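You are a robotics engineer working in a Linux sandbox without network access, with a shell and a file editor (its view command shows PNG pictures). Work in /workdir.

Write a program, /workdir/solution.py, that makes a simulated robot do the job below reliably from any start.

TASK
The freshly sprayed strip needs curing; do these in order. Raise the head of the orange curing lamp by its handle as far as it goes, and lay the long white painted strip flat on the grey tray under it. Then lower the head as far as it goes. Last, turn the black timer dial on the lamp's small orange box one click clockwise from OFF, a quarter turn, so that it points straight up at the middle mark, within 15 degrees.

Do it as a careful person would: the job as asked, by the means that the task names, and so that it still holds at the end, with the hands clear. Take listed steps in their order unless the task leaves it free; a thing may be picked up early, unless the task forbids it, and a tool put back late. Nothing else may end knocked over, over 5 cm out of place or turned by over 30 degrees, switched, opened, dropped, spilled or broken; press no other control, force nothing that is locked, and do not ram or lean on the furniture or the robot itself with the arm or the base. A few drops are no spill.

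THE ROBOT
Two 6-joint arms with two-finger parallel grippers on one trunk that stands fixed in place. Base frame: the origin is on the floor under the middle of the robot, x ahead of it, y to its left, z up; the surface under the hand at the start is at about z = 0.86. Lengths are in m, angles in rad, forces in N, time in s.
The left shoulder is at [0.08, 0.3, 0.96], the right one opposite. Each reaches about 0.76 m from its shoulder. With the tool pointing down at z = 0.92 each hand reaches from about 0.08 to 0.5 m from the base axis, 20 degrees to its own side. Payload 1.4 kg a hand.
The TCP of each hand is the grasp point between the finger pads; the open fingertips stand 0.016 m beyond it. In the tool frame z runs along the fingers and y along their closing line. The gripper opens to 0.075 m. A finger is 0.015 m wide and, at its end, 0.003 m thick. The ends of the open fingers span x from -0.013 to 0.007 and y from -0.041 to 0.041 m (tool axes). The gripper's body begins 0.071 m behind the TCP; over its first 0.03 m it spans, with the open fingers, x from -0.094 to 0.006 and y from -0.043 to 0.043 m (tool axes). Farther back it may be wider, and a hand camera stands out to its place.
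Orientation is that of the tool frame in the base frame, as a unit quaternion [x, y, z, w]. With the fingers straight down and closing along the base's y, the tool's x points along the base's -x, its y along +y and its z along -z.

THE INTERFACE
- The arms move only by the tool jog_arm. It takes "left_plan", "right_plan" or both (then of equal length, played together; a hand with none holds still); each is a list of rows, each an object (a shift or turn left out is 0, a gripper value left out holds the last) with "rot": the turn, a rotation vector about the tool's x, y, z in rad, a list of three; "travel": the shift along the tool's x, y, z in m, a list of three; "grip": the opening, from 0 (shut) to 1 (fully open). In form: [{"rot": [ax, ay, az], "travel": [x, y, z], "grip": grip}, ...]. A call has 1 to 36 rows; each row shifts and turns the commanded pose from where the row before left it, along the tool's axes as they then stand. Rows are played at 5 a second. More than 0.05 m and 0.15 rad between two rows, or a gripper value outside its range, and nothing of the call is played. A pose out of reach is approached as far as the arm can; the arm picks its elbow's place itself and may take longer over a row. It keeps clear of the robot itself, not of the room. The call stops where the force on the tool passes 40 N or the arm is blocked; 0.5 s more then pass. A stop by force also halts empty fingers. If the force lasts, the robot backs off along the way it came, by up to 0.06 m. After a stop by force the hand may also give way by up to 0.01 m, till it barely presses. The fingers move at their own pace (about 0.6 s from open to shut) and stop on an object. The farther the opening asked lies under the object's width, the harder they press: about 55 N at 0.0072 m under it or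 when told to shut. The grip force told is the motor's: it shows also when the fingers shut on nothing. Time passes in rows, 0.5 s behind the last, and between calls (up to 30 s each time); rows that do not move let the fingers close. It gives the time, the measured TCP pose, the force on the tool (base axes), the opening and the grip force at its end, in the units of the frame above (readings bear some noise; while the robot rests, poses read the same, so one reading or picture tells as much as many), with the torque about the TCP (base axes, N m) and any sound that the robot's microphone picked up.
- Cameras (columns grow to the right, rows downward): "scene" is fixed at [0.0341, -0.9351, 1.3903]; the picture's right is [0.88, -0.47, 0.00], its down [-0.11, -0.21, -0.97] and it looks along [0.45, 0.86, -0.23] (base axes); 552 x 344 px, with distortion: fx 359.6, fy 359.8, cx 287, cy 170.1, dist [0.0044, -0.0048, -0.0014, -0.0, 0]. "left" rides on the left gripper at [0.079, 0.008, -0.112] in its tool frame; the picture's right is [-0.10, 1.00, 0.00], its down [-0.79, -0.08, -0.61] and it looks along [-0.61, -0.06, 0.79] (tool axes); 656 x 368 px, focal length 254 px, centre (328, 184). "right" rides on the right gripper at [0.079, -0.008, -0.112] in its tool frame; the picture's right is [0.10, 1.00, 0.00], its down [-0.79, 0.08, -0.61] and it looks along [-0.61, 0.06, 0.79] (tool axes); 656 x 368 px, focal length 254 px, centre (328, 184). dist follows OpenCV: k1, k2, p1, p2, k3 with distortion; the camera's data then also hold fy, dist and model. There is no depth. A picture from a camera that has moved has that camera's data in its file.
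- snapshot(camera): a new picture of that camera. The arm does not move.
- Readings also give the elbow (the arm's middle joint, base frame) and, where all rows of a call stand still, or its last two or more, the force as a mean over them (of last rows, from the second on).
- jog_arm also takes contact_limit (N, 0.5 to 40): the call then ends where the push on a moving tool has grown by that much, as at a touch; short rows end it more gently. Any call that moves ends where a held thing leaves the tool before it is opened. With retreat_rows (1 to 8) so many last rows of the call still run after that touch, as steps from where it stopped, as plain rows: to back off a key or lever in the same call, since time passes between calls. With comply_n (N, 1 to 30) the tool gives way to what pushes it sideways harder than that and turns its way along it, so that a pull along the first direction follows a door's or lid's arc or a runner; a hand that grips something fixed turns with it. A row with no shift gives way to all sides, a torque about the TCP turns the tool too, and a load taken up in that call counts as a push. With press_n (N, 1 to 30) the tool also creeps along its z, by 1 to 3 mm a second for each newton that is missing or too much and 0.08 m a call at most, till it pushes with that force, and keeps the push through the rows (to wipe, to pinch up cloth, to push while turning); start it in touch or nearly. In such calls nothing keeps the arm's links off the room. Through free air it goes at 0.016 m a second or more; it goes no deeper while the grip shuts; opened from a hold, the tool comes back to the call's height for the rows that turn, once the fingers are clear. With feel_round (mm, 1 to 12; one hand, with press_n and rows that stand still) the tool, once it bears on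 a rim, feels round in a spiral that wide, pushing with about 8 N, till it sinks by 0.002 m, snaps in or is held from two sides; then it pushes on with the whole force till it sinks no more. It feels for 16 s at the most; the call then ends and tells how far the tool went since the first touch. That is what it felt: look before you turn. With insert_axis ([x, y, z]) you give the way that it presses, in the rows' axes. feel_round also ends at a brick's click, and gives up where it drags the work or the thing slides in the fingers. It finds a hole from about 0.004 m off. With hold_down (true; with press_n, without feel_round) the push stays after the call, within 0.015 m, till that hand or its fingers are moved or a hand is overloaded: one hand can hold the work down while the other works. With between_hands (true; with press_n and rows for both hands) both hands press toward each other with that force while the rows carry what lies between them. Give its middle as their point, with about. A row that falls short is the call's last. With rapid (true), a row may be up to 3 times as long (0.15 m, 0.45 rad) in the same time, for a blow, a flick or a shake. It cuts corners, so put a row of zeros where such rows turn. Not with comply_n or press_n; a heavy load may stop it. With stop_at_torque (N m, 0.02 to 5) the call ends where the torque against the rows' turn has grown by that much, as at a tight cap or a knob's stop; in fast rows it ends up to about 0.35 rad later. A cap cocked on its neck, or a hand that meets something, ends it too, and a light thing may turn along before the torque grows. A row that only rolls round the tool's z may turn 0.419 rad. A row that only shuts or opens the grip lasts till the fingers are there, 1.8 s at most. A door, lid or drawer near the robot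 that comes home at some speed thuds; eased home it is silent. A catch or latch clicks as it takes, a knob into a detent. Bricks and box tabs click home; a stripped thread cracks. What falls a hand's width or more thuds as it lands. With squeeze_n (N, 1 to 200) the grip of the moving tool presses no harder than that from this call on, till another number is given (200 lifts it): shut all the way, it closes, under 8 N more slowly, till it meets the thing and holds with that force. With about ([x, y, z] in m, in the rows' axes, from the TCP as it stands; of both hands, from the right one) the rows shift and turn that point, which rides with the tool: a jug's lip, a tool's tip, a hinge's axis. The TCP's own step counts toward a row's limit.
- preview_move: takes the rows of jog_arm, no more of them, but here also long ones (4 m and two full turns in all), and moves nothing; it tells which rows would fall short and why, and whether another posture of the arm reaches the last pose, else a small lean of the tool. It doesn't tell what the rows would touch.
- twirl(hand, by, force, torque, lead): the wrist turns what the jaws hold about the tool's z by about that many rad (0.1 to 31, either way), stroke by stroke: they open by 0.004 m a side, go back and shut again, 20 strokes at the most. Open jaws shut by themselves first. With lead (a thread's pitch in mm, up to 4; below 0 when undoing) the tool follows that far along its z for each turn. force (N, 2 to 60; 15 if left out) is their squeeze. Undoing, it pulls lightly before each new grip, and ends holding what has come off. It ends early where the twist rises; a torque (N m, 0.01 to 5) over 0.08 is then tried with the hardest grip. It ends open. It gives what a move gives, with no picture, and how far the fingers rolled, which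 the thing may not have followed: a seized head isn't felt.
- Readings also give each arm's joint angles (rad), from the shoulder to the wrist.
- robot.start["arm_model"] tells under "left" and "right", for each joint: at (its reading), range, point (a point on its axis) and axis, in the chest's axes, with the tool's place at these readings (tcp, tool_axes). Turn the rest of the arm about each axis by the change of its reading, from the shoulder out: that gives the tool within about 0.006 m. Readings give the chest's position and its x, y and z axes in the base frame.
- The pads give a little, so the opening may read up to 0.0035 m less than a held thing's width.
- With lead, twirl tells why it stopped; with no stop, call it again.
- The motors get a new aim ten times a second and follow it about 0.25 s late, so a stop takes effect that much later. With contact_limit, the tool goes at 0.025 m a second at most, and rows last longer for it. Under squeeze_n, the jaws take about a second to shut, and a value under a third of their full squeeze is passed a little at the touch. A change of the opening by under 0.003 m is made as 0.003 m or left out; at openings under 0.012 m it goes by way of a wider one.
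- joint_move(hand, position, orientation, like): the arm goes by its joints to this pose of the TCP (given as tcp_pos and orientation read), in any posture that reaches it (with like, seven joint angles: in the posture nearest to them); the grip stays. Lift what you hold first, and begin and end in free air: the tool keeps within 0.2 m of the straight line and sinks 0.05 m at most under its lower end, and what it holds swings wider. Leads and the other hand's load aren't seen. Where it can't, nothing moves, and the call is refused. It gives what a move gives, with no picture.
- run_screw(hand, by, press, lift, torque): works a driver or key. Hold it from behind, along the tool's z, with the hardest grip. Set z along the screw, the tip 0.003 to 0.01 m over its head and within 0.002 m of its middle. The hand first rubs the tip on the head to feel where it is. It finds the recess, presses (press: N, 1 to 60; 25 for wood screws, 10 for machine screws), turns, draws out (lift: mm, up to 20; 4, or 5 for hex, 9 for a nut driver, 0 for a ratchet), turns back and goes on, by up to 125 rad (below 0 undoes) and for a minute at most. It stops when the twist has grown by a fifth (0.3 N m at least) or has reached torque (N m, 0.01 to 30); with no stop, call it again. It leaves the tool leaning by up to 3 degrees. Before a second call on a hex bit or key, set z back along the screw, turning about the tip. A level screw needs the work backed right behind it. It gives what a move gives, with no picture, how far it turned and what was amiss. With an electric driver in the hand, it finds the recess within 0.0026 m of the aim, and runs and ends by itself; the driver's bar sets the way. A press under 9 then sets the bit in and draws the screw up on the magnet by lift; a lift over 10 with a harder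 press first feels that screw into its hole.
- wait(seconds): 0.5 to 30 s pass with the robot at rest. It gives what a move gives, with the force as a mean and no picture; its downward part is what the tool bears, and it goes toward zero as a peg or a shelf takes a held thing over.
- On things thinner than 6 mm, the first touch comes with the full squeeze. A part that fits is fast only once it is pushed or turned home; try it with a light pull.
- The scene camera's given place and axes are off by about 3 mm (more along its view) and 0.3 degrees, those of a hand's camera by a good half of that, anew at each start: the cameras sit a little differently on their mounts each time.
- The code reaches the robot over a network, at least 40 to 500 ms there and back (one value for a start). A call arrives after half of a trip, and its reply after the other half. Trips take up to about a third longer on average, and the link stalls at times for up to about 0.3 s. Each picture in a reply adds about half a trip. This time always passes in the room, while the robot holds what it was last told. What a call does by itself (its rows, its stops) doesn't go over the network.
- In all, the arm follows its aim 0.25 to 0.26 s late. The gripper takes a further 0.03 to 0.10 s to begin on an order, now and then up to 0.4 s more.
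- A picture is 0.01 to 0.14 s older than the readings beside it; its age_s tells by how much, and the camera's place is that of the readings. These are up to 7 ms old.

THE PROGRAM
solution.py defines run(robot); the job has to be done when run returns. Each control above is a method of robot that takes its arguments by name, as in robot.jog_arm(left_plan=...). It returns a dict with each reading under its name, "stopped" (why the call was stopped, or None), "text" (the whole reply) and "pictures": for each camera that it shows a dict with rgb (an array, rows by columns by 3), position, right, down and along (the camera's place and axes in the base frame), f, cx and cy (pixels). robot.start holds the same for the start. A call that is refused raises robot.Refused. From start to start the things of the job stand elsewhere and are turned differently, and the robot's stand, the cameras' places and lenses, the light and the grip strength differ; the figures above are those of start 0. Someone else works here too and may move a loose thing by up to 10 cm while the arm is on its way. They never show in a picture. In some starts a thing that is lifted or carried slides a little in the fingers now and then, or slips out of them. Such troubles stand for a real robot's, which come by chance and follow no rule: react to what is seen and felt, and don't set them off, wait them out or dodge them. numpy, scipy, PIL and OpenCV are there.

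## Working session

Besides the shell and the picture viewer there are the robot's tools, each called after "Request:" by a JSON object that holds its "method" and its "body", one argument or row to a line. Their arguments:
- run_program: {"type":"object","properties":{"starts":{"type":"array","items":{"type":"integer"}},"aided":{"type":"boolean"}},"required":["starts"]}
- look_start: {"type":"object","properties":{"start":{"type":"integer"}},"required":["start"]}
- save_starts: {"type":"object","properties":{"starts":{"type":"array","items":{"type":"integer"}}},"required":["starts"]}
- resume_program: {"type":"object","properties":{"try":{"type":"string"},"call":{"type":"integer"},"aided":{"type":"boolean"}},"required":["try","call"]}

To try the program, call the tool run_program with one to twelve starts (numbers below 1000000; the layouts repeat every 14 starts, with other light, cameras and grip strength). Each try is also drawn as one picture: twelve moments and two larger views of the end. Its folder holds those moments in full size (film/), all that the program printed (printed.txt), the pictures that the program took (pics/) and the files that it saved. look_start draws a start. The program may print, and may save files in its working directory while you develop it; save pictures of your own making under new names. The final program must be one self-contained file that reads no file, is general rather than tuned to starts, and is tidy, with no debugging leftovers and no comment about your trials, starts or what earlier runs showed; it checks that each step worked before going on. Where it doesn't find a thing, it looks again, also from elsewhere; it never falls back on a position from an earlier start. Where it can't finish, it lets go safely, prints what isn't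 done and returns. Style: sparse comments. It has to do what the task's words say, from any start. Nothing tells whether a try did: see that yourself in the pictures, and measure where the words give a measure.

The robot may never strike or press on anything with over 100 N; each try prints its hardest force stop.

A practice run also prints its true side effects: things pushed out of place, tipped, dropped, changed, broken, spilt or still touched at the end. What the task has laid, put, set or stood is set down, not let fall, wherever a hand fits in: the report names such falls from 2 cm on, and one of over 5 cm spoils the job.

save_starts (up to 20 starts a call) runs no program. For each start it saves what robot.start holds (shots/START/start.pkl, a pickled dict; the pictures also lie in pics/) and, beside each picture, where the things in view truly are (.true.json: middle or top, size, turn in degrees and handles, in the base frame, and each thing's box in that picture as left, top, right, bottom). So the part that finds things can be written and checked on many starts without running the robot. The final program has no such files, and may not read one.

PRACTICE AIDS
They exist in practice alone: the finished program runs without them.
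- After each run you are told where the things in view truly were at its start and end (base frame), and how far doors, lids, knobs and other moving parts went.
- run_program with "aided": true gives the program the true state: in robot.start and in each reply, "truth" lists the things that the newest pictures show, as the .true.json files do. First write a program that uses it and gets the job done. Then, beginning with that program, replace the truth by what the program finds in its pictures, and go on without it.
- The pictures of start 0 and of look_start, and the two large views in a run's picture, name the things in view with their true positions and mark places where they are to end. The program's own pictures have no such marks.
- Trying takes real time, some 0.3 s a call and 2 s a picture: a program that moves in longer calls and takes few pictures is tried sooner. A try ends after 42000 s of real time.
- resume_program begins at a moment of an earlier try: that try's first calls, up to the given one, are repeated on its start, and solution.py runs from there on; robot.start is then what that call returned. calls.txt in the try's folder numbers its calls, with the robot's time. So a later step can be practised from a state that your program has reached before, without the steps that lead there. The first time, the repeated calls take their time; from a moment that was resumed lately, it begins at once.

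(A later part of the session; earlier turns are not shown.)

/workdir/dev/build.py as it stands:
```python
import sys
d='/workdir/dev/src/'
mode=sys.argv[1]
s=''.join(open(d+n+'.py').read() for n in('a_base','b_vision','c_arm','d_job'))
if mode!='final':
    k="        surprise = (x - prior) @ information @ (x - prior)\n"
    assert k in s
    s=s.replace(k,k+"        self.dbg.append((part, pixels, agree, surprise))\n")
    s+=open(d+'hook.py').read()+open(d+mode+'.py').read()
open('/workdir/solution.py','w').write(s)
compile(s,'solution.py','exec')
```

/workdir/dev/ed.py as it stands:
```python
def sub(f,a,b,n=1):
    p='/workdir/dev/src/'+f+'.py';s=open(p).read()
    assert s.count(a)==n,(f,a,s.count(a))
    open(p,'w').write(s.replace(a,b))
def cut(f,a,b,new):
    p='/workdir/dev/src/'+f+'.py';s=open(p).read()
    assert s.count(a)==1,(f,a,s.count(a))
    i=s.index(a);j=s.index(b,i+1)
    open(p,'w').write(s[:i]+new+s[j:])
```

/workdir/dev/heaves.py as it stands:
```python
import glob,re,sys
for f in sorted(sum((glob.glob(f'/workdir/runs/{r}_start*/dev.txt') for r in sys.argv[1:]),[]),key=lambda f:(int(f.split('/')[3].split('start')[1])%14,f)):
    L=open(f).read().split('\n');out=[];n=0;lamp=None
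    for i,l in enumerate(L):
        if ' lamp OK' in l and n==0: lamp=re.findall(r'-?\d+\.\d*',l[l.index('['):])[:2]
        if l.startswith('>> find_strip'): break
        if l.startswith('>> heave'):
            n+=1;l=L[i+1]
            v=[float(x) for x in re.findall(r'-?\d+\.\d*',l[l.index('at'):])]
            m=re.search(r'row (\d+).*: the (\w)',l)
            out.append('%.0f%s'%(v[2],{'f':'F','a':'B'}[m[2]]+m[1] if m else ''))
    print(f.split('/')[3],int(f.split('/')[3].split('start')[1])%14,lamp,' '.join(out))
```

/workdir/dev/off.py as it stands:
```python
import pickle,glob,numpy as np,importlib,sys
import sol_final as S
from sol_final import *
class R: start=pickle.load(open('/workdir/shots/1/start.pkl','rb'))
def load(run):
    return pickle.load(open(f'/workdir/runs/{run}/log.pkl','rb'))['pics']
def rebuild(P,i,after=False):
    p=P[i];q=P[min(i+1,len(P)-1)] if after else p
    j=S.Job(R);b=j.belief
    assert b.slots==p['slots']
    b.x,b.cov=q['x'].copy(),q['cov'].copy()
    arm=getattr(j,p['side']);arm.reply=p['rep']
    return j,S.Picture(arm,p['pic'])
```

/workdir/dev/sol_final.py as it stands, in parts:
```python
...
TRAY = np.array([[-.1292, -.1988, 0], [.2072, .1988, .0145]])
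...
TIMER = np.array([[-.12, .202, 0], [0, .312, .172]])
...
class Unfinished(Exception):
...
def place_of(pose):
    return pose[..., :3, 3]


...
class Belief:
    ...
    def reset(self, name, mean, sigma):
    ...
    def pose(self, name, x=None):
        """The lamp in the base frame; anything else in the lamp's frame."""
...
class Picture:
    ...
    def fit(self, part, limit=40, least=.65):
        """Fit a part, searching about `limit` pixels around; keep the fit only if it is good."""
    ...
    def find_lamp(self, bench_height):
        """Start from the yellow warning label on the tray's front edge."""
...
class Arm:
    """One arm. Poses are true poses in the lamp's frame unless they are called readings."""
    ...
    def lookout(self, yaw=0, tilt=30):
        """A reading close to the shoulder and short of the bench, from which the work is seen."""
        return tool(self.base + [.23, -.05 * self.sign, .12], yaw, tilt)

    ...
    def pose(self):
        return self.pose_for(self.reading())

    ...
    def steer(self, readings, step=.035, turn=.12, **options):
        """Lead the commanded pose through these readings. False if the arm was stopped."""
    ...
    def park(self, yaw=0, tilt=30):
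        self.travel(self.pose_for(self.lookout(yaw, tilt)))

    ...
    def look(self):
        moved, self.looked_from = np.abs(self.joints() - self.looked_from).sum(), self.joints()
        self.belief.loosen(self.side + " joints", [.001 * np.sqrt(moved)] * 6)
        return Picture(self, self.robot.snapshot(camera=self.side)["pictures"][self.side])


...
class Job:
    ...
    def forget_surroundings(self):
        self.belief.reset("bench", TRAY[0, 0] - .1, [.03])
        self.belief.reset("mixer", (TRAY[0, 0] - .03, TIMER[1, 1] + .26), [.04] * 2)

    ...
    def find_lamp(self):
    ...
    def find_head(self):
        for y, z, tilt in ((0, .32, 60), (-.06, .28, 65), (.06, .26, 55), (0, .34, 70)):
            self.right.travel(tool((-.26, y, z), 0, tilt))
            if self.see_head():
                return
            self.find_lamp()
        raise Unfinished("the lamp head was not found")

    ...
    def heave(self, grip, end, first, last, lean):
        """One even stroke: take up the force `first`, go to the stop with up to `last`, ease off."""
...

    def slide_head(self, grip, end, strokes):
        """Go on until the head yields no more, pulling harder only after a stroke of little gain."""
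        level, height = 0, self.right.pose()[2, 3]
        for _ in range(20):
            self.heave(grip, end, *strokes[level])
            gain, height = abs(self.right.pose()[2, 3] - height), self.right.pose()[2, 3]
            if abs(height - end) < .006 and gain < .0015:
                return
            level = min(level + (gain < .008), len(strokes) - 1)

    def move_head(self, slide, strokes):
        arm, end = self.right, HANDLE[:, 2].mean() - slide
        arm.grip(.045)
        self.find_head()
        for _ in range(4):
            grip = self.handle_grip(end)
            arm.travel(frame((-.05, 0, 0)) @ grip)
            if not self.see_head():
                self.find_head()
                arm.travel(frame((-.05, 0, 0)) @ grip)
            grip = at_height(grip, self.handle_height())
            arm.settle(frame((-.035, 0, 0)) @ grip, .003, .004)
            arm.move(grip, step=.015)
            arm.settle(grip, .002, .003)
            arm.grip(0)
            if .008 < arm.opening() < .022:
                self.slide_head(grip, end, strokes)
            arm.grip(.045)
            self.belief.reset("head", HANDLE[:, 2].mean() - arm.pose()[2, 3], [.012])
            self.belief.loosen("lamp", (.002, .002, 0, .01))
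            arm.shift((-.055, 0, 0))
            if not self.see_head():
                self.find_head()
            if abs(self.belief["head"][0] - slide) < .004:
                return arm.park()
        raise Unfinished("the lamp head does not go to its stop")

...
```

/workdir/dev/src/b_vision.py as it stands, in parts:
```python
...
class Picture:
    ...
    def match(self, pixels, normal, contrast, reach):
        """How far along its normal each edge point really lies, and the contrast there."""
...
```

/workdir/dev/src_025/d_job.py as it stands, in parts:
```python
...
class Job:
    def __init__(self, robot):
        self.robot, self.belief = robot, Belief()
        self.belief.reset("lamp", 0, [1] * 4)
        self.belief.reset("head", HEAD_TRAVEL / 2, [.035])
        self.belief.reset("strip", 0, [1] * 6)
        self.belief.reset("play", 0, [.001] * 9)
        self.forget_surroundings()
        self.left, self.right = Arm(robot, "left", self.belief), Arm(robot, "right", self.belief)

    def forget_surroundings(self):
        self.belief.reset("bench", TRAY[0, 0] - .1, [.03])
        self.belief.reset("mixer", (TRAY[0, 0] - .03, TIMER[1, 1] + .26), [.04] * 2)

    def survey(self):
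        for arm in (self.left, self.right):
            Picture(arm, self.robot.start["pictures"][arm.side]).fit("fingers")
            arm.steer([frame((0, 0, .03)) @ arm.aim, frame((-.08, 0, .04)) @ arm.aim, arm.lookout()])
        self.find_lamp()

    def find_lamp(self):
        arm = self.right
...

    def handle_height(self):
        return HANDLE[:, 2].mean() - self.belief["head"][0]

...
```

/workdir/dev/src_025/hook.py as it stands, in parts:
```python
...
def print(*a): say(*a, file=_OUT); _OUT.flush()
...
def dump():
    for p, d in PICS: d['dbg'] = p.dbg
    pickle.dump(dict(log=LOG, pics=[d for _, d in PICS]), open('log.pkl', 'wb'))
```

```bash
cd /workdir/dev; python3 heaves.py 027 | cut -c1-250; python3 summ.py 027 | sed 's/MOVE\( h\| \*\)*/M/g; s/<stopped in row [0-9]* (\(.\)[a-z]* hand): the held thing left[^>]*>/<slip \1>/g' | cut -c1-420; sed -n '/move_head/,/find_strip/p' /workdir/runs/027_start72/dev.txt | sed -n '12,40p' | cut -c1-190
```

```text
027_start58 2 ['690.3', '-166.1'] 344F15 352F13 358B11 367B10 373B10 388B9 394B10 394B9 392F13 395F12 396F11
027_start72 2 ['687.8', '-164.8'] 340F13 341F13 346B11 349B10 363B9 363F6 382B10 393B10 393F6
027_start61 5 ['691.9', '-167.'] 342F13 350B14 353B11 368B10 373B10 389B9 394F9 393F8
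027_start75 5 ['691.6', '-167.4'] 396F21 395F13
027_start63 7 ['692.5', '-168.4'] 396F23 396F13
027_start77 7 ['692.', '-169.'] 395F23 395F14
027_start50 8 ['691.6', '-167.9'] 394F22 394F13
027_start51 9 ['588.6', '-165.6'] 394 396 397 397F12
027_start67 11 ['690.5', '-219.4'] 395 397 396F12
027_start81 11 ['690.', '-217.8'] 342F15 344F12 344B11 346B10 351B9 366B10 383B10 396B10 396B10
027_start68 12 ['693.2', '-215.'] 393 395F13 395F13
027_start82 12 ['690.9', '-216.'] 395F23 395F13
start50 M [6: -99 455 9 10°] carry(-13,33) TAKEFAIL [8: -110 516 9 10°] carry(-34,35) [13: -200 104 9 -88°] carry(-36,40) [17: -101 17 24 76°] PUSH [19: -1 13 24 -90°] M [23: -0 13 24 -90°] READ 2 READ 88
start51 M [6: -90 444 9 35°] carry(-4,25) TAKEFAIL [10: -9 450 9 35°] carry(-9,31) [14: -206 104 10 -90°] carry(-7,31) [18: -49 0 24 -91°] PUSH [20: -1 1 24 -90°] M [24: -1 1 24 -90°] READ -2 READ 90
start58 M [8: -88 428 10 -10°] carry(-13,33) [12: -205 127 9 -89°] carry(-30,39) [16: -102 13 24 78°] PUSH [18: 1 10 24 -90°] M [22: 1 11 24 -90°] READ 2 READ 88
start61 M [6: -137 461 10 15°] carry(-19,35) <slip l> [10: -206 448 9 -72°] carry(-19,35) [14: -211 133 9 -88°] carry(-44,40) [18: -103 22 24 74°] PUSH [20: -3 16 24 -89°] M [24: -3 17 24 -90°] READ 0 READ 88
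start63 M [6: -46 471 9 -6°] carry(-25,36) [10: -206 109 9 -90°] carry(-47,40) [14: -107 20 24 73°] PUSH [16: -1 13 24 -90°] M [20: -2 13 24 -90°] READ 0 READ 90
start67 M !6:mixer q0.82 s1 [6: -2 434 10 13°] carry(-47,40) [10: -208 99 9 -89°] carry(-24,38) TAKEFAIL [12: -178 139 9 -88°] carry(-25,39) [16: -102 16 24 77°] PUSH [18: -0 14 24 -90°] M [23: 0 14 24 -90°] READ -2 READ 88
start68 M [6: -59 373 10 6°] carry(-113,40) [10: -211 82 9 -86°] carry(-28,39) [14: -102 22 24 76°] PUSH [16: -2 19 24 -90°] M [20: -3 18 24 -90°] READ -2 READ 88
start72 M [6: -88 426 10 -10°] carry(-13,33) [10: -204 125 9 -88°] carry(-32,39) [14: -104 15 24 78°] PUSH [16: -0 12 24 -90°] M [20: 0 12 24 -90°] READ 2 READ 88
start75 M [6: -137 460 10 15°] carry(-18,35) [10: -211 128 9 -89°] carry(-43,40) [14: -106 19 24 73°] PUSH [16: -1 13 24 -90°] M [20: -2 13 24 -90°] READ -2 READ 90
start77 M [6: -46 470 10 -6°] carry(-25,36) [10: -206 110 9 -90°] carry(-46,40) <slip r> [14: -156 32 16 88°] carry(-47,40) <slip r> [18: -186 29 9 88°] carry(-44,40) [22: -107 18 24 72°] PUSH [24: -4 9 24 -90°] M [28: -4 9 24 -90°] READ -2 READ 92
start81 M !6:mixer q0.82 s1 [6: -1 436 9 13°] carry(-48,40) [10: -200 102 9 -88°] carry(-25,39) [14: -103 19 24 77°] PUSH [16: -1 17 24 -90°] M [21: -0 17 24 -90°] READ -2 READ 92
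start82 M [6: -60 374 9 6°] carry(-113,40) [10: -210 97 9 -86°] carry(-27,39) [14: -103 20 24 77°] PUSH [16: -1 18 24 -90°] M [21: -2 16 24 -90°] READ -2 READ 88
  r t23.7 n3 at [-113.7   24.   339.2] lag [-2.8  1.4  1.5] [-1.2  1.3 -0.6] F [-4.  -1.8  0.2] w14.0  
>> heave
  r t26.8 n29 at [-114.7   24.9  340.3] lag [  3.4   3.3 -75.9] [-2.1  5.8 -2.6] F [-0.2  1.2 -1.8] w13.9 stopped in row 13 (right hand): the force on the tool passed its limit at 4 
  r t27.8 n2 at [-114.8   25.4  341.2] lag [  2.    2.7 -20.6] [-2.3  4.4 -1.9] F [ 8.5  7.4 -0.3] w14.0  
>> heave
  r t31.0 n29 at [-114.6   25.1  341.2] lag [  3.5   3.5 -75. ] [-2.2  5.2 -2.1] F [-2.5 -1.  -2.6] w14.0 stopped in row 13 (right hand): the force on the tool passed its limit at 4 
  r t32.0 n2 at [-113.9   24.   342.3] lag [  2.9   1.5 -20.4] [-2.2  4.9 -2.1] F [ 1.9  1.9 -3.5] w13.9  
>> heave
  r t34.9 n29 at [-114.6   25.2  345.8] lag [  3.    2.9 -70.1] [-2.2  5.1 -2. ] F [-2.6 -2.2 -4.5] w14.0 stopped in row 11 (right hand): the arm was blocked; the commanded pose is  
  r t35.9 n2 at [-114.5   24.8  346.2] lag [  1.9   1.7 -21. ] [-2.1  4.7 -1.9] F [-2.8 -2.2 -4.9] w14.0  
>> heave
  r t38.4 n28 at [-115.3   25.6  349.4] lag [  1.8   2.5 -66.3] [-2.1  4.7 -1.6] F [-5.9 -5.4 -5.8] w14.0 stopped in row 10 (right hand): the arm was blocked; the commanded pose is  
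  r t39.4 n2 at [-114.9   24.6  349.8] lag [  1.3   0.8 -20.8] [-2.1  4.5 -1.7] F [-1.9 -4.  -4.7] w14.0  
>> heave
  r t41.8 n28 at [-115.9   25.8  362.6] lag [  0.7   1.9 -52.8] [-2.3  2.9 -0.6] F [-5.9 -7.1 -7.3] w14.2 stopped in row 9 (right hand): the arm was blocked; the commanded pose is n 
  r t42.9 n2 at [-115.1   24.   363.4] lag [  0.9  -0.2 -20.1] [-1.9  3.8 -1.7] F [-8.3 -7.1 -8.3] w14.0  
>> heave
  r t44.5 n26 at [-115.6   25.7  362.8] lag [  1.    2.  -52.6] [-1.8  4.1 -1.7] F [-0.6 -1.7 -3. ] w14.0 stopped in row 6 (right hand): the force on the tool passed its limit at 40 
  r t45.6 n2 at [-115.    24.2  363.5] lag [  1.    0.  -20.2] [-1.9  3.9 -1.7] F [-5.  -3.  -6.3] w14.0  
>> heave
  r t48.0 n26 at [-116.8   25.4  382.3] lag [ -0.1   1.6 -33.1] [-2.1  3.  -0.7] F [-1.8 -5.9 -4.7] w14.1 stopped in row 10 (right hand): the arm was blocked; the commanded pose is  
  r t49.0 n2 at [-115.7   24.4  382.7] lag [  0.8   0.5 -20.3] [-1.7  3.2 -1.8] F [-11.7  -8.1  -9.9] w14.0  
>> heave
  r t51.5 n23 at [-117.1   25.4  392.8] lag [ -0.3   1.6 -22.6] [-2.   2.7 -0.8] F [-8.  -7.8 -6.1] w14.1 stopped in row 10 (right hand): the arm was blocked; the commanded pose is  
  r t52.5 n2 at [-116.3   23.3  393.2] lag [  0.5  -0.4 -20.1] [-1.5  3.7 -2.2] F [-8.9 -7.7 -8.4] w14.0  
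>> heave
  r t54.3 n21 at [-117.2   25.1  393.4] lag [ -0.4   1.5 -22. ] [-1.5  4.2 -2.1] F [-4.1 -4.6 -6.9] w14.0 stopped in row 6 (right hand): the force on the tool passed its limit at 40 
  r t55.4 n2 at [-116.5   23.5  393.8] lag [  0.3  -0.2 -20.1] [-1.6  3.6 -2.2] F [-4.7 -4.1 -5.9] w14.0  
  r t56.8 n3 at [-114.    27.5  403.8] lag [  2.9   3.7 -10.1] [-1.  1.  0.] F [ 3.5  3.2 -0.4] w45.0  
```

```bash
cd /workdir/dev && sed -n '/move_head/,/find_strip/p' /workdir/runs/027_start58/dev.txt | sed -n '4,66p' | grep -v '>> heave' | cut -c1-150; for s in 72 61 81; do grep -A0 " head " /workdir/runs/027_start$s/dev.txt | head -4; done
```

```text
    pic 3 lamp OK q0.90 n125 s4 [ 689.9 -165.5  861.3] [0.6]
    pic 3 head OK q0.98 n66 s1 [55.1] []
  r t17.2 n15 at [-169.3  -14.8  340.3] lag [-4.3  0.6  0.4] [0.2 0.4 0.2] F [-3.8 -1.8 -2.8] w45.0  
    pic 4 lamp OK q0.92 n84 s1 [ 690.3 -166.1  860.5] [0.6]
    pic 4 head OK q1.00 n29 s2 [54.9] []
  r t18.9 n2 at [-151.5  -15.2  341.3] lag [-5.8  0.8  1.5] [ 0.2 -0.  -0.1] F [-4.6 -2.8 -1.9] w45.0  
  r t20.5 n4 at [-120.4  -15.1  342.3] lag [-5.4  0.2  2.2] [ 0.1 -0.1  0.1] F [-4.8 -2.2 -1.1] w45.0  
  r t21.6 n2 at [-114.1  -15.5  340. ] lag [-4.5  0.1  2.2] [ 0.2 -0.2  0.2] F [-6.1 -3.4 -1.2] w45.0  
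  r t23.4 n3 at [-113.8  -15.1  340. ] lag [-4.2  0.5  2.1] [ 0.3 -0.1 -0.1] F [-5.7 -3.8 -0.2] w13.6  
  r t27.0 n29 at [-114.7  -13.   344.3] lag [  3.4   2.9 -71.7] [ 0.2  4.8 -2.7] F [-1.8 -2.6 -2.2] w13.6 stopped in row 15 (right hand): the force on
  r t28.1 n2 at [-114.3  -14.7  345.2] lag [  2.6   0.2 -20.5] [-0.4  2.7 -1.8] F [ 3.6  3.1 -4.5] w13.6  
  r t31.3 n28 at [-114.8  -13.9  351.8] lag [  3.4   1.9 -64.2] [ 0.1  3.2 -2.1] F [-0.9  1.1 -3.5] w13.6 stopped in row 13 (right hand): the force on
  r t32.5 n2 at [-114.8  -13.8  352.9] lag [  2.3   1.3 -20.3] [-0.1  2.8 -1.8] F [ 4.2  2.2 -3.7] w13.6  
  r t35.4 n27 at [-114.7  -13.6  357.5] lag [  3.    1.5 -58.2] [ 0.2  2.8 -1.9] F [ 2.2 -0.1 -1.6] w13.8 stopped in row 11 (right hand): the arm was 
  r t36.5 n2 at [-114.9  -13.8  358.9] lag [  1.9   0.8 -19.8] [-0.   2.4 -1.7] F [ 7.8  5.4 -1.7] w13.6  
  r t39.1 n26 at [-115.6  -13.2  367.2] lag [  1.6   1.3 -48.3] [ 0.4  1.7 -1.1] F [-0.1 -2.7 -4.3] w13.8 stopped in row 10 (right hand): the arm was 
  r t40.2 n2 at [-114.9  -13.1  367.9] lag [  1.6   0.9 -20.2] [-0.2  1.6 -1.3] F [-3.2 -2.7 -5.4] w13.6  
  r t42.9 n24 at [-115.4  -12.8  372.7] lag [  1.8   1.7 -42.8] [ 0.1  1.5 -1.1] F [-3.3 -2.7 -4.9] w13.8 stopped in row 10 (right hand): the arm was 
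  r t44.0 n2 at [-115.1  -13.5  373.4] lag [  1.6   0.7 -20.1] [-0.   1.7 -1.1] F [-6.5 -4.6 -8.5] w13.6  
  r t46.5 n24 at [-116.3  -13.5  388.4] lag [  0.4   0.3 -26.8] [-0.   0.4  0.3] F [-3.9 -5.9 -4.2] w13.8 stopped in row 9 (right hand): the arm was b
  r t47.6 n2 at [-114.9  -13.1  389.2] lag [  1.6   0.6 -19.7] [ 0.1  1.1 -1.5] F [-7.  -5.5 -8.5] w13.6  
  r t50.3 n22 at [-115.5  -13.2  394.4] lag [  1.2   0.6 -21. ] [ 0.3  1.  -1.2] F [-4.4 -5.6 -6.5] w13.8 stopped in row 10 (right hand): the arm was 
  r t51.4 n2 at [-114.8  -13.5  395.2] lag [  1.8   0.3 -19.5] [ 0.   1.5 -1.4] F [ -8.3  -5.9 -11.8] w13.6  
  r t53.9 n21 at [-115.   -15.   393.5] lag [  1.7  -1.1 -21.8] [ 0.1  2.3 -1.6] F [ -8.4  -6.5 -10.1] w13.8 stopped in row 9 (right hand): the arm wa
  r t55.1 n2 at [-114.5  -14.9  393.8] lag [  2.2  -1.  -20. ] [ 0.1  2.3 -1.8] F [ -9.3  -7.4 -11.9] w13.6  
  r t56.6 n3 at [-110.    -7.4  410.1] lag [ 6.7  6.3 -3.5] [-1.3  0.1  1.8] F [ 0.2 -1.  -5.3] w45.0  
  r t57.9 n3 at [-169.6   -9.2  435.6] lag [ 2.2  4.5 21.9] [-1.3 -3.5  4. ] F [3.5 2.  2.6] w44.6  
    pic 5 lamp OK q0.90 n77 s1 [ 687.6 -167.1  858.9] [0.7]
    pic 5 head OK q1.00 n22 s3 [4.3] []
  r t62.5 n5 at [-165.2   22.3  390.7] lag [-0.2 -1.2  0. ] [-0.4 -0.2  0.2] F [-4.7 -5.4 -2.8] w44.6  
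    pic 6 lamp OK q0.95 n92 s2 [ 687.8 -166.3  859. ] [0.7]
    pic 6 head OK q1.00 n28 s0 [4.2] []
  r t64.4 n2 at [-152.7   24.6  392.1] lag [-2.8 -0.1  1.4] [ 0.1 -0.2  0.3] F [-5.8 -3.9 -3.2] w44.6  
  r t66.0 n4 at [-118.7   22.8  392.1] lag [-3.7 -0.6  1.3] [ 0.4  0.1 -0.2] F [-6.6 -3.9 -3.2] w44.6  
  r t67.1 n2 at [-114.7   24.7  391.4] lag [-3.4  0.6  0.6] [ 0.3 -0.2  0.1] F [-5.2 -1.9 -1.5] w44.6  
  r t68.6 n3 at [-114.3   24.8  391. ] lag [-3.   0.6  0.2] [-0.7  0.8 -0.3] F [-5.2 -2.4  0. ] w14.1  
  r t71.8 n21 at [-115.4   25.9  392.1] lag [  3.1   3.2 -24.2] [-1.9  4.7 -2.1] F [-4.1 -3.9 -4. ] w14.1 stopped in row 13 (right hand): the force on
  r t73.0 n2 at [-115.1   25.1  392.8] lag [  3.3   2.4 -20.8] [-1.9  3.8 -1.9] F [3.6 3.2 0.3] w14.1  
  r t76.1 n20 at [-115.7   26.1  395.4] lag [  2.8   3.4 -20.9] [-2.   4.3 -1.5] F [-4.7 -4.5 -6.8] w14.1 stopped in row 12 (right hand): the force on
  r t77.3 n2 at [-115.4   25.7  395.9] lag [  3.1   3.  -20.8] [-2.   4.  -1.5] F [-1.4 -2.3 -5. ] w14.1  
  r t80.2 n20 at [-115.8   26.6  396.5] lag [  2.2   3.2 -19.6] [-1.9  4.4 -1.4] F [-2.5 -3.7 -3.3] w14.1 stopped in row 11 (right hand): the force on
  r t81.3 n2 at [-115.    24.3  397.3] lag [  3.    0.9 -20.2] [-2.   4.  -1.6] F [-2.  -1.3 -4.6] w14.1  
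  r t82.9 n3 at [-116.2   23.9  410.7] lag [ 1.9  0.5 -6.9] [-0.6  0.7 -0.5] F [-0.3  0.  -2.2] w45.3  
  r t84.2 n3 at [-171.9   23.6  425.6] lag [1.3 0.3 7.7] [-0.  -1.9  0.7] F [4.2 2.4 3.5] w45.0  
    pic 7 lamp OK q0.89 n96 s0 [ 688.1 -166.7  859. ] [0.8]
    pic 7 head OK q1.00 n30 s2 [-0.6] []
  r t91.0 n17 at [-400.4  -78.9  217. ] lag [-0.4  1.   0. ] [-0.3 -0.   0.3] F [ 1.5 -0.4  2.8] w45.0  
>> find_strip
>> move_head
  r t226.5 n3 at [-399.7  -80.   215.3] lag [-0.  -0.2 -1.2] [ 0.1  0.2 -0.2] F [ 0.7 -1.4  2.1] w45.0  
  r t228.6 n7 at [-261.2   -1.4  318.2] lag [-1.2 -1.5 -1.9] [0.1 0.7 0. ] F [-3.4 -2.6 -5.1] w45.0  
    pic 19 lamp OK q0.89 n110 s3 [ 691.  -170.5  860. ] [0.1]
    pic 3 head OK q0.97 n68 s4 [55.2] []
--
    pic 4 head OK q1.00 n26 s0 [54.9] []
--
    pic 3 head OK q0.97 n67 s0 [55.1] []
--
    pic 4 head OK q0.94 n32 s2 [55.2] []
--
    pic 3 head OK q0.96 n67 s1 [55.1] []
--
    pic 4 head OK q1.00 n29 s1 [54.9] []
--
```

```bash
cd /workdir/dev && python3 - <<'E'
import glob,re
for r in('025','026','027'):
  o=[]
  for f in sorted(glob.glob(f'/workdir/runs/{r}_start*/dev.txt')):
    L=open(f).read().split('\n');v=[];pend=False
    for l in L:
        if l.startswith('>> heave'): pend=True
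        m=re.match(r'\s+pic \d+ head OK.*\[\s*(-?[\d.]+)\]',l)
        if m and pend: v.append(m[1]);pend=False
    o.append(f.split('start')[1].split('/')[0]+':'+'/'.join(v))
  print(' '.join(o))
E
```

```text
26:0.1 27:0.2/99.6 28:-0.2/98.6 29:-0.7/99.6 30:1./98.7 31:-0.8/100.3 32:-0.9/99.8 33:0.1/100.5 34:-0.6/99.7 35:0.1/100.5
38:-0.5/100.1 39:-0./100. 40:-0.6/99. 41:-1.2/99.7 42:-0.5/99.9 43:-0.9/99.5 44:-1.5/98.4 45:-0.6/100. 46:-0.4/99.4 47:-0.1/100.4 48:0./100.2 49:-0.3/99.7
50:0./99.2 51:-1.4/99.4 58:4.3/-0.6/100.2 61:1.9/100.4 63:0.1/100. 67:-0./100.3 68:-0./99.7 72:1.6/100. 75:0.2/100.6 77:0.4/100.1 81:0.7/100.2 82:-0.2/100.
```

```bash
cd /workdir/dev && python3 - <<'E'
from ed import *
cut('d_job','    def slide_head(self','    def move_head(self','''    def slide_head(self, grip, end, strokes):
        """Go on until the head yields no more, pulling harder only after a stroke of little gain.
        A hard stroke may be cut short by the force stop, so it takes two of those to be sure."""
        level, idle, height = 0, 0, self.right.pose()[2, 3]
        for _ in range(20):
            self.heave(grip, end, *strokes[level])
            gain, height = abs(self.right.pose()[2, 3] - height), self.right.pose()[2, 3]
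            idle = idle + 1 if gain < .0015 else 0
            if abs(height - end) < .006 and idle > (level > 1):
                return
            level = min(level + (gain < .008), len(strokes) - 1)

''')
sub('d_job','''        self.find_head()
        for _ in range(4):
''','''        self.find_head()
        for tolerance in (.0025, .003, .004, .005):
''')
sub('d_job','- slide) < .004:','- slide) < tolerance:')
E
sed -n '/pic 13/,/pic 19/p' /workdir/runs/027_start77/dev.txt | cut -c1-200
```

```text
    pic 13 lamp OK q0.98 n51 s1 [ 689.1 -170.   861.4] [-0.2]
    pic 13 strip OK q1.00 n58 s1 [-207.9  107.6    9.2] [-89.6  -0.2   0. ]
>> plan_route
  r t124.0 n3 at [-213.2   61.4   36.2] lag [ -7.2  -2.9 -16.5] [-1.4  2.6  0.1] F [ 1.1  0.7 -3.6] w65.8  
  r t125.1 n2 at [-211.    62.3   42.7] lag [ -7.2  -5.3 -19.3] [-2.4  2.7  0. ] F [ 0.5  0.7 -4.2] w65.8  
  r t126.1 n2 at [-209.3   63.2   46.8] lag [ -6.2  -5.8 -19.3] [-2.7  2.6 -0. ] F [ 2.2  0.5 -5. ] w65.8  
  r t128.2 n7 at [-200.5   30.9   57.3] lag [-4.6 -3.5 -8.6] [-2.3  1.3  0.1] F [-5.6  0.  -3. ] w65.8  
  r t129.2 n2 at [-199.5   30.1   54.6] lag [-2.1 -1.6 -3.8] [-1.3  0.6 -0. ] F [-4.5  0.1 -2.1] w65.8  
  r t130.3 n2 at [-201.    28.    47.9] lag [-2.6 -1.8 -4.8] [-1.5  0.8 -0. ] F [-4.5  0.1 -2.8] w65.8  
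  r t132.3 n7 at [-199.5   14.1   44.6] lag [-3.1 -1.6 -8. ] [-1.6  1.  -0.1] F [ 2.7  0.6 -0.9] w65.8  
  r t133.4 n2 at [-200.    14.2   45.1] lag [ -4.2  -2.3 -10. ] [-1.8  1.4 -0.1] F [ 6.6  1.2 -1.8] w65.8  
  r t135.4 n7 at [-196.4   -0.    44.1] lag [ -5.7  -3.7 -10.9] [-1.8  1.6  0.3] F [-2.5 -0.2 -2.8] w65.5  
  r t136.5 n2 at [-195.7   -0.    44.9] lag [ -5.6  -4.7 -12.8] [-2.1  1.9  0.1] F [-3.4  1.2 -3.8] w65.5  
  r t139.0 n7 at [-112.4  -21.5   72.2] lag [ 1.7  1.7 10.7] [ 0.4 -1.2  0.5] F [ 0.5 -0.1  1.2] w0.0 stopped in row 7 (right hand): the held thing left the tool; the commanded  
>> set_down
  r t140.7 n3 at [-114.1  -21.6   70.1] lag [-1.7 -0.1 -1.9] [0.  0.6 0. ] F [-0.1  0.7 -0.4] w74.9  
  r t142.1 n4 at [-112.2  -20.5  111.8] lag [-0.3  2.5  5.5] [ 0.1 -1.1 -0.2] F [-3.9  0.2  1.2] w74.9  
  r t147.2 n14 at [-400.1  -77.3  227.6] lag [ 0.7 -0.5 -1.1] [-0.2  2.7 -0.1] F [ 0.7 -1.2 -2.1] w74.9  
>> find_strip
  r t148.7 n4 at [-402.9  -76.5  235.5] lag [-0.1 -0.1  3.1] [-0.1  2.8 -0. ] F [ 1.  -2.3  3.1] w74.9  
    pic 14 lamp OK q0.88 n239 s2 [ 689.  -170.   861.5] [-0.3]
    pic 14 strip OK q1.00 n82 s0 [-155.9   32.4   16.5] [ 88.4 -12.9  -0.7]
>> plan_carry
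   hold [-47.2   0.   11.7] tilt 40 goal [-104.3   17.    24. ] [ 0.   0.  72.3]
>> carry_strip
>> take_strip
  r t156.2 n3 at [-403.   -76.5  234.7] lag [-0.2  0.   2.7] [-0.2  2.8 -0.1] F [ 2.  -0.2  1.9] w74.9  
  r t160.1 n16 at [-183.1  -45.4   80. ] lag [-8.7 -1.4 -8.1] [-0.7  2.6 -0.5] F [-5.8  1.1 -1.3] w74.9  
    pic 15 lamp OK q0.86 n127 s2 [ 689.2 -170.   861.5] [-0.2]
    pic 15 strip OK q1.00 n67 s1 [-158.5   32.1   17.6] [ 88.  -12.8  -0.2]
  r t162.4 n3 at [-167.5  -18.3   59.5] lag [-6.9 -4.5 -5.6] [-0.   2.1 -0. ] F [ 2.  -0.1  1.9] w74.9  
  r t163.5 n2 at [-169.9  -14.5   54. ] lag [-7.6 -4.1 -8.5] [ 0.2  2.4 -0.1] F [ 1.7 -1.6  0.9] w74.9  
    pic 16 lamp OK q0.86 n107 s1 [ 689.2 -170.   861.5] [-0.2]
    pic 16 strip OK q1.00 n66 s0 [-158.4   31.8   17.5] [ 88.1 -12.9  -0.3]
  r t165.6 n2 at [-166.7  -14.2   51.4] lag [-7.7 -3.1 -3.5] [ 0.3  1.8 -0.2] F [-0.1 -0.1  1.4] w74.9  
  r t166.7 n2 at [-166.   -14.    33.8] lag [-9.2 -1.9 -6.9] [ 0.1  2.3 -0.2] F [-5.4 -0.9 -0.4] w74.9  
  r t167.7 n2 at [-161.8  -15.4   31. ] lag [-8.3 -1.9 -5.5] [-0.   2.2 -0.4] F [-1.  -0.2  1. ] w74.9  
  r t169.2 n3 at [-161.7  -15.1   30.9] lag [-8.2 -1.6 -5.6] [-0.   2.4 -0.2] F [-5.9  0.1  0.6] w65.5  
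    pic 17 lamp OK q0.86 n66 s0 [ 689.2 -170.1  861.5] [-0.2]
    pic 17 strip OK q1.00 n61 s1 [-158.5   31.7   17.4] [ 88.1 -13.   -0.4]
>> plan_route
  r t173.5 n4 at [-167.6  -17.8   42.5] lag [ -8.6  -4.2 -10.4] [-1.4  2.8 -0.3] F [2.5 0.1 0.7] w65.5  
  r t174.5 n2 at [-167.8  -17.4   41.1] lag [ -9.5  -4.9 -15.5] [-1.8  3.4 -0.3] F [-0.3  0.5 -1. ] w65.5  
  r t175.6 n2 at [-167.3  -17.7   43.8] lag [ -9.8  -6.7 -17.7] [-2.1  3.8 -0.3] F [-5.3  1.8 -2.9] w65.5  
  r t176.7 n2 at [-166.1  -16.9   44.2] lag [ -8.9  -6.7 -20.1] [-2.5  3.8 -0.2] F [-3.6  0.3 -3.3] w65.5  
  r t178.7 n7 at [-199.1  -21.2   49.2] lag [ -6.7  -2.  -13.3] [-0.9  3.1 -0.1] F [ 0.5 -0.3  0.1] w0.0 stopped in row 5 (right hand): the held thing left the tool; the commanded  
>> set_down
  r t180.4 n3 at [-199.2  -21.2   49.3] lag [-0.1  0.   0.1] [0. 0. 0.] F [-0.2  1.   0.7] w74.9  
  r t181.9 n4 at [-196.8  -21.6   85.3] lag [-1.3  0.6  2.2] [-0.  -0.2 -0.1] F [-6.1  2.2 -2.3] w74.9  
  r t186.6 n16 at [-400.4  -75.9  224.5] lag [ 1.   0.6 -4.7] [-0.1  0.2  0.3] F [ 0.2 -1.1 -2.4] w74.9  
>> find_strip
  r t188.0 n4 at [-400.8  -76.2  226.8] lag [ 0.6  0.3 -2.5] [ 0.1 -0.1  0.3] F [-0.4 -0.3 -3.8] w74.9  
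    pic 18 lamp OK q0.92 n250 s1 [ 689.2 -170.1  861.5] [-0.2]
    pic 18 strip OK q1.00 n82 s2 [-185.5   28.6    9. ] [87.6  0.2  0.1]
>> plan_carry
   hold [-43.9   0.   11.7] tilt 40 goal [-104.5   17.1   24. ] [ 0.   0.  71.9]
>> carry_strip
>> take_strip
  r t193.6 n3 at [-401.2  -76.6  226.8] lag [ 0.8  0.  -2.2] [-0.1 -0.2  0.2] F [-0.7 -0.7 -1.7] w74.9  
  r t197.6 n16 at [-188.1  -43.5   91.3] lag [0.1 0.4 6.6] [-0.5 -0.9 -0.1] F [ 2.6 -0.3  2.1] w74.9  
    pic 19 lamp OK q0.87 n168 s2 [ 689.2 -170.1  861.5] [-0.2]
```

```bash
cd /workdir/dev && cat /workdir/runs/0{14,16,20,25,26,27}_start*/dev.txt | grep " bench " | awk '{print $4,$5}' | sort | uniq -c; cat /workdir/runs/0{25,26,27}_start*/dev.txt | grep " bench " | sed 's/.*\[\(-[0-9.]*\).*/\1/' | sort -n | tr '\n' ' '; echo; for f in /workdir/runs/0{25,26,27}_start*/dev.txt; do echo -n "$(echo $f | sed 's/.*start//;s/\/.*//'):"; awk '/plan_route/{exit} / mixer /{printf "%s", substr($4,1,1)}' $f; echo -n " "; done
```

```text
      1 FAIL q0.12
      1 FAIL q0.18
      1 FAIL q0.24
     10 OK q0.94
      2 OK q0.95
      3 OK q0.96
      4 OK q0.97
     44 OK q1.00
-239.7 -239.7 -239.7 -239.7 -239.6 -239.6 -239.6 -239.6 -239.6 -239.6 -239.6 -239.5 -239.5 -239.5 -239.5 -239.5 -239.5 -239.5 -239.4 -239.4 -239.4 -239.4 -239.4 -239.4 -239.4 -239.4 -239.4 -239.3 -239.3 -239.3 -239.3 -239.3 -239.2 -239.2 
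26:OOOO 27:FOOO 28:OFOOFFF 29:OOOOOO 30:OOOO 31:OOOO 32:OFFF 33:OOOO 34:OOOOO 35:OOOO 38:FOOO 39:FOOO 40:OOOO 41:OOOO 42:OOOF 43:OOOO 44:OOOO 45:OOOF 46:OFFF 47:OOOO 48:OOOOOOO 49:OOOO 50:OOOOOOO 51:OOOOOOOF 58:OOOO 61:OOOO 63:OOOO 67:FOOO 68:OOOO 72:OOOO 75:OOOO 77:OOOO 81:FOOO 82:OOOO 
```

```bash
cd /workdir/dev && grep -H " bench FAIL" /workdir/runs/0{14,16,20,25,26,27}_start*/dev.txt | cut -c1-120; python3 build.py final; cp ../solution.py sol_final.py; cat > bf.py <<'E'
from off import *
import re
# bench fit from every right-hand glance picture, starting from the rough guess
ok=n=0
for run in sorted(d.split('/')[3] for r in sys.argv[1:] for d in glob.glob(f'/workdir/runs/{r}_start*/log.pkl')):
    P=load(run);o=[]
    for i,p in enumerate(P):
        if p['side']!='right' or p['rep']['right_tcp_pos'][0]>.36 or i<2: continue
        j,pic=rebuild(P,i)
        if i==2: r=pic.find_lamp(.86)
        else: r=pic.fit('lamp')
        j.forget_surroundings()
        g=r and pic.fit('bench');ok+=g;n+=1
        o.append('%d:%s'%(i,'%.0f'%(1000*j.belief['bench'][0]) if g else 'FAIL' if r else 'nolamp'))
    print(run[4:],*o)
print(ok,n)
E
OMP_NUM_THREADS=1 timeout 550 python3 bf.py 025 027
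```

```text
/workdir/runs/014_start12/dev.txt:    pic 9 bench FAIL q0.24 n68 s1 [-229.2] []
/workdir/runs/014_start12/dev.txt:    pic 12 bench FAIL q0.18 n67 s3 [-229.2] []
/workdir/runs/014_start12/dev.txt:    pic 17 bench FAIL q0.12 n67 s5 [-229.2] []
start26 2:-239 10:FAIL 14:-239 16:-240 18:FAIL 20:-240 22:-240
start27 2:-240 11:FAIL 16:-239 18:-239 22:-239
start28 2:-240 13:FAIL 17:-239 19:-239 23:-240 24:-240
start29 2:-240 3:FAIL 14:-113 18:FAIL 20:FAIL 21:FAIL 24:FAIL
start30 2:-239 10:-239 12:-239 18:-239 20:-239 24:-239
start31 2:-240 10:FAIL 14:-239 16:-240 20:-240
start32 2:-240 10:FAIL 14:FAIL 16:-107 20:-240
start33 2:-239 10:-239 14:-239 16:-239 20:-240
start34 2:-240 11:FAIL 15:FAIL 17:-239 21:-108
start35 2:-239 10:-239 14:-239 16:-239 20:-240
start50 2:-239 13:FAIL 17:-239 19:-239 23:-239
start51 2:-240 3:FAIL 14:-238 18:-111 20:-111 21:FAIL 24:-239
start58 2:-239 12:-239 16:-239 18:-239 22:-239
start61 2:-239 14:-239 18:-239 20:-239 24:-239
start63 2:-239 10:-239 14:-239 16:-239 20:-240
start67 2:-240 10:-239 12:-239 16:-239 18:-239 19:-239 23:-240
start68 2:-239 10:-240 14:-239 16:-239 20:-239 21:-240
start72 2:-240 10:-240 14:-239 16:-239 20:-239
start75 2:-239 10:-239 14:-239 16:-239 20:-239
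start77 2:-239 10:-239 14:-239 18:-240 22:-240 24:-240 28:-241
start81 2:-239 10:FAIL 14:-239 16:-239 17:-239 21:-239 22:-240
start82 2:-239 10:-239 14:-239 16:-239 17:-239 21:-239 22:-239
109 127
```

```bash
cd /workdir/dev && python3 - <<'E'
from ed import *
cut('d_job','        self.forget_surroundings()\n        self.left, self.right','    def survey(self)','''        self.belief.reset("bench", TRAY[0, 0] - .1, [.03])
        self.belief.reset("mixer", (TRAY[0, 0] - .03, TIMER[1, 1] + .26), [.04] * 2)
        self.left, self.right = Arm(robot, "left", self.belief), Arm(robot, "right", self.belief)

''')
cut('d_job','        self.find_lamp()\n\n    def find_lamp(self)','    def handle_height(self)','''        if not any(picture.fit("bench") for picture in self.lamp_views()):
            raise Unfinished("the lamp and the edge of the bench were not found")

    def lamp_views(self):
        arm = self.right
        for yaw, tilt in ((0, 30), (20, 35), (-20, 35), (45, 35), (0, 50), (-40, 30)):
            arm.steer([arm.lookout(yaw, tilt)])
            picture = arm.look()
            if picture.find_lamp(arm.base[2] - .1):
                yield picture

    def find_lamp(self):
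        """Find it anew; if it has moved, bench and mixer have not moved with it."""
        before = self.belief.pose("lamp")
        self.right.park()
        if not any(self.lamp_views()):
            raise Unfinished("the lamp was not found")
        shift = place_of(inv(self.belief.pose("lamp")) @ before)
        self.belief.reset("bench", self.belief["bench"] + shift[0], [.005])
        self.belief.reset("mixer", self.belief["mixer"] + shift[:2], [.02] * 2)

''')
E
sed -n '/^class Job/,/def see_head/p' src/d_job.py
cat > src/x9.py <<'E'

_run=run
_lay=Job.lay_strip
def lay(self):
    self.find_lamp(); print('after refind', self.belief['lamp']*1000, self.belief['bench']*1000, self.belief['mixer']*1000)
    _lay(self)
    self.find_lamp(); print('after refind', self.belief['lamp']*1000, self.belief['bench']*1000, self.belief['mixer']*1000)
Job.lay_strip=lay
def run(robot):
    try: _run(robot)
    finally: dump()
E
python3 build.py x9
```

```text
class Job:
    def __init__(self, robot):
        self.robot, self.belief = robot, Belief()
        self.belief.reset("lamp", 0, [1] * 4)
        self.belief.reset("head", HEAD_TRAVEL / 2, [.035])
        self.belief.reset("strip", 0, [1] * 6)
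        self.belief.reset("play", 0, [.001] * 9)
        self.belief.reset("bench", TRAY[0, 0] - .1, [.03])
        self.belief.reset("mixer", (TRAY[0, 0] - .03, TIMER[1, 1] + .26), [.04] * 2)
        self.left, self.right = Arm(robot, "left", self.belief), Arm(robot, "right", self.belief)

    def survey(self):
        for arm in (self.left, self.right):
            Picture(arm, self.robot.start["pictures"][arm.side]).fit("fingers")
            arm.steer([frame((0, 0, .03)) @ arm.aim, frame((-.08, 0, .04)) @ arm.aim, arm.lookout()])
        if not any(picture.fit("bench") for picture in self.lamp_views()):
            raise Unfinished("the lamp and the edge of the bench were not found")

    def lamp_views(self):
        arm = self.right
        for yaw, tilt in ((0, 30), (20, 35), (-20, 35), (45, 35), (0, 50), (-40, 30)):
            arm.steer([arm.lookout(yaw, tilt)])
            picture = arm.look()
            if picture.find_lamp(arm.base[2] - .1):
                yield picture

    def find_lamp(self):
        """Find it anew; if it has moved, bench and mixer have not moved with it."""
        before = self.belief.pose("lamp")
        self.right.park()
        if not any(self.lamp_views()):
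            raise Unfinished("the lamp was not found")
        shift = place_of(inv(self.belief.pose("lamp")) @ before)
        self.belief.reset("bench", self.belief["bench"] + shift[0], [.005])
        self.belief.reset("mixer", self.belief["mixer"] + shift[:2], [.02] * 2)

    def handle_height(self):
        return HANDLE[:, 2].mean() - self.belief["head"][0]

    def see_head(self):
```

Request:
{"method": "run_program", "body": {
  "starts": [72,58,26]
}}

```text
start 72: the program ran to its end; ended at 316 s after 184 calls; force stops 5, the hardest at 40 N; side effects: none; picture: runs/028_start72/film.png
truly, at the start (base frame, m): curing lamp head middle [0.729, -0.17, 1.206], slid to 0.055 (shut 0.0, open 0.1); sprayed toe strip middle [0.6, 0.257, 0.869], turned -10.0 degrees; curing timer middle [0.559, 0.087, 0.92], turned to -0.0 degrees (shut 0.0, open 180.0); bare filler strip middle [0.61, -0.51, 0.869], turned -180.0 degrees; brush drawer middle [0.623, 0.15, 0.674], slid to 0.0 (shut 0.0, open 0.32); standoff drawer middle [0.623, -0.45, 0.674], slid to 0.0 (shut 0.0, open 0.32); curing lamp middle [0.73, -0.114, 1.127], turned -90.0 degrees; paint mixer middle [0.69, 0.57, 0.995], turned -90.0 degrees; mix time dial middle [0.542, 0.67, 0.988], turned to 60.0 degrees (shut 0.0, open 120.0)
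truly, at the end (base frame, m): curing lamp head middle [0.729, -0.17, 1.161], slid to 0.1 (shut 0.0, open 0.1); sprayed toe strip middle [0.685, -0.156, 0.884], turned -90.0 degrees; curing tray top [0.69, -0.17, 0.875], turned -90.0 degrees; curing timer middle [0.559, 0.087, 0.92], turned to 88.7 degrees (shut 0.0, open 180.0); mixer stop button middle [0.531, 0.48, 0.967], slid to -0.0 (shut 0.0, open 0.004)
truly, parts that move: curing lamp head slides from 0 (shut) to 100 (open) mm: 55 at the start, 0 to 100 on the way, 100 at the end; curing timer turns from 0 (shut) to 180 (open) degrees: -0 at the start, -0 to 88.8 on the way, 88.7 at the end; brush drawer slides from 0 (shut) to 320 (open) mm: 0 at the start, 0 to 0 on the way, 0 at the end; standoff drawer slides from 0 (shut) to 320 (open) mm: 0 at the start, 0 to 0 on the way, 0 at the end; mix time dial turns from 0 (shut) to 120 (open) degrees: 60 at the start, 60 to 60 on the way, 60 at the end; mixer stop button slides from 0 (shut) to 4 (open) mm: -0 at the start, -0 to -0 on the way, -0 at the end; mixer start button slides from 0 (shut) to 4 (open) mm: -0 at the start, -0 to -0 on the way, -0 at the end; paint mixer lid turns from 0 (shut) to 100 (open) degrees: -0 at the start, -0 to -0 on the way, -0 at the end

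start 58: the program ran to its end; ended at 371 s after 205 calls; force stops 10, the hardest at 40 N; side effects: none; picture: runs/028_start58/film.png
truly, at the start (base frame, m): curing lamp head middle [0.729, -0.17, 1.206], slid to 0.055 (shut 0.0, open 0.1); sprayed toe strip middle [0.6, 0.257, 0.869], turned -10.0 degrees; curing tray top [0.69, -0.17, 0.875], turned -90.0 degrees; curing timer middle [0.559, 0.087, 0.92], turned to -0.0 degrees (shut 0.0, open 180.0); bare filler strip middle [0.61, -0.51, 0.869], turned -180.0 degrees; brush drawer middle [0.623, 0.15, 0.674], slid to 0.0 (shut 0.0, open 0.32); standoff drawer middle [0.623, -0.45, 0.674], slid to 0.0 (shut 0.0, open 0.32); spray button middle [0.485, -0.663, 0.93], slid to -0.0 (shut 0.0, open 0.004); booth fan switch middle [0.479, -0.663, 1.025], turned to 0.0 degrees (shut 0.0, open 90.0); curing lamp middle [0.73, -0.114, 1.127], turned -90.0 degrees; paint mixer middle [0.69, 0.57, 0.995], turned -90.0 degrees
truly, at the end (base frame, m): curing lamp head middle [0.727, -0.175, 1.161], slid to 0.1 (shut 0.0, open 0.1); sprayed toe strip middle [0.686, -0.166, 0.884], turned -91.0 degrees; curing tray top [0.687, -0.175, 0.875], turned -91.0 degrees; curing timer middle [0.56, 0.084, 0.92], turned to 88.2 degrees (shut 0.0, open 180.0)
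truly, parts that move: curing lamp head slides from 0 (shut) to 100 (open) mm: 55 at the start, 0 to 100 on the way, 100 at the end; curing timer turns from 0 (shut) to 180 (open) degrees: -0 at the start, -0 to 88.5 on the way, 88.2 at the end; brush drawer slides from 0 (shut) to 320 (open) mm: 0 at the start, 0 to 0 on the way, 0 at the end; standoff drawer slides from 0 (shut) to 320 (open) mm: 0 at the start, 0 to 0 on the way, 0 at the end; spray button slides from 0 (shut) to 4 (open) mm: -0 at the start, -0 to -0 on the way, -0 at the end; booth fan switch turns from 0 (shut) to 90 (open) degrees: 0 at the start, 0 to 0 on the way, 0 at the end; mixer stop button slides from 0 (shut) to 4 (open) mm: -0 at the start, -0 to -0 on the way, -0 at the end; mixer start button slides from 0 (shut) to 4 (open) mm: -0 at the start, -0 to -0 on the way, -0 at the end

start 26: the program ran to its end; ended at 352 s after 192 calls; force stops 5, the hardest at 40 N; side effects: none; picture: runs/028_start26/film.png
truly, at the start (base frame, m): curing lamp head middle [0.729, -0.22, 1.206], slid to 0.055 (shut 0.0, open 0.1); sprayed toe strip middle [0.63, 0.154, 0.869], turned -174.0 degrees; curing tray top [0.69, -0.22, 0.875], turned -90.0 degrees; curing timer middle [0.559, 0.037, 0.92], turned to -0.0 degrees (shut 0.0, open 180.0); mixer stop button middle [0.531, 0.43, 0.967], slid to -0.0 (shut 0.0, open 0.004); mixer start button middle [0.531, 0.5, 0.967], slid to -0.0 (shut 0.0, open 0.004); bare filler strip middle [0.61, -0.56, 0.869], turned -180.0 degrees; brush drawer middle [0.623, 0.1, 0.674], slid to 0.0 (shut 0.0, open 0.32); mix time dial middle [0.542, 0.62, 0.988], turned to 60.0 degrees (shut 0.0, open 120.0); standoff drawer middle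 [0.623, -0.5, 0.674], slid to 0.0 (shut 0.0, open 0.32); curing lamp middle [0.73, -0.164, 1.127], turned -90.0 degrees; paint mixer middle [0.69, 0.52, 0.995], turned -90.0 degrees; spray button middle [0.485, -0.713, 0.93], slid to -0.0 (shut 0.0, open 0.004); booth fan switch middle [0.479, -0.713, 1.025], turned to 0.0 degrees (shut 0.0, open 90.0)
truly, at the end (base frame, m): curing lamp head middle [0.732, -0.222, 1.161], slid to 0.1 (shut 0.0, open 0.1); sprayed toe strip middle [0.691, -0.207, 0.884], turned 91.0 degrees; curing tray top [0.693, -0.223, 0.875], turned -89.0 degrees; curing timer middle [0.558, 0.032, 0.92], turned to 88.3 degrees (shut 0.0, open 180.0); mixer stop button middle [0.531, 0.43, 0.967], slid to -0.0 (shut 0.0, open 0.004); mixer start button middle [0.531, 0.5, 0.967], slid to -0.0 (shut 0.0, open 0.004)
truly, parts that move: curing lamp head slides from 0 (shut) to 100 (open) mm: 55 at the start, 0 to 100 on the way, 100 at the end; curing timer turns from 0 (shut) to 180 (open) degrees: -0 at the start, -0 to 88.6 on the way, 88.3 at the end; mixer stop button slides from 0 (shut) to 4 (open) mm: -0 at the start, -0 to -0 on the way, -0 at the end; mixer start button slides from 0 (shut) to 4 (open) mm: -0 at the start, -0 to -0 on the way, -0 at the end; brush drawer slides from 0 (shut) to 320 (open) mm: 0 at the start, 0 to 0 on the way, 0 at the end; mix time dial turns from 0 (shut) to 120 (open) degrees: 60 at the start, 60 to 60 on the way, 60 at the end; standoff drawer slides from 0 (shut) to 320 (open) mm: 0 at the start, 0 to 0 on the way, 0 at the end; spray button slides from 0 (shut) to 4 (open) mm: -0 at the start, -0 to -0 on the way, -0 at the end
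```

```bash
cd /workdir/dev; python3 heaves.py 028 | cut -c1-250; grep -h "after refind\|Stopped" /workdir/runs/028_start*/dev.txt; for s in 58 26; do echo "-- $s"; sed -n '/move_head/,/after refind/p' /workdir/runs/028_start$s/dev.txt | sed '/after refind/q' | grep -v '>> heave' | grep -v ' n2 at' | tail -22 | cut -c1-140; done
```

```text
028_start58 2 ['688.4', '-174.7'] 
028_start72 2 ['690.6', '-169.9'] 
028_start26 12 ['694.3', '-222.5'] 
after refind [ 695.1 -221.3  860.7   19. ] [-238.7] [-158.3  575.2]
after refind [ 694.5 -224.7  859.8   12.3] [-238.6] [-169.3  595.6]
after refind [ 685.5 -173.5  859.7  -10. ] [-238.5] [-158.3  574.1]
after refind [ 689.  -176.   859.3  -12.5] [-239.2] [-183.4  596.9]
after refind [ 686.5 -164.   860.5   13.7] [-239.2] [-158.5  572.2]
after refind [ 691.5 -172.3  859.5   -0.8] [-240.] [-176.5  593.7]
-- 58
-- 26
```

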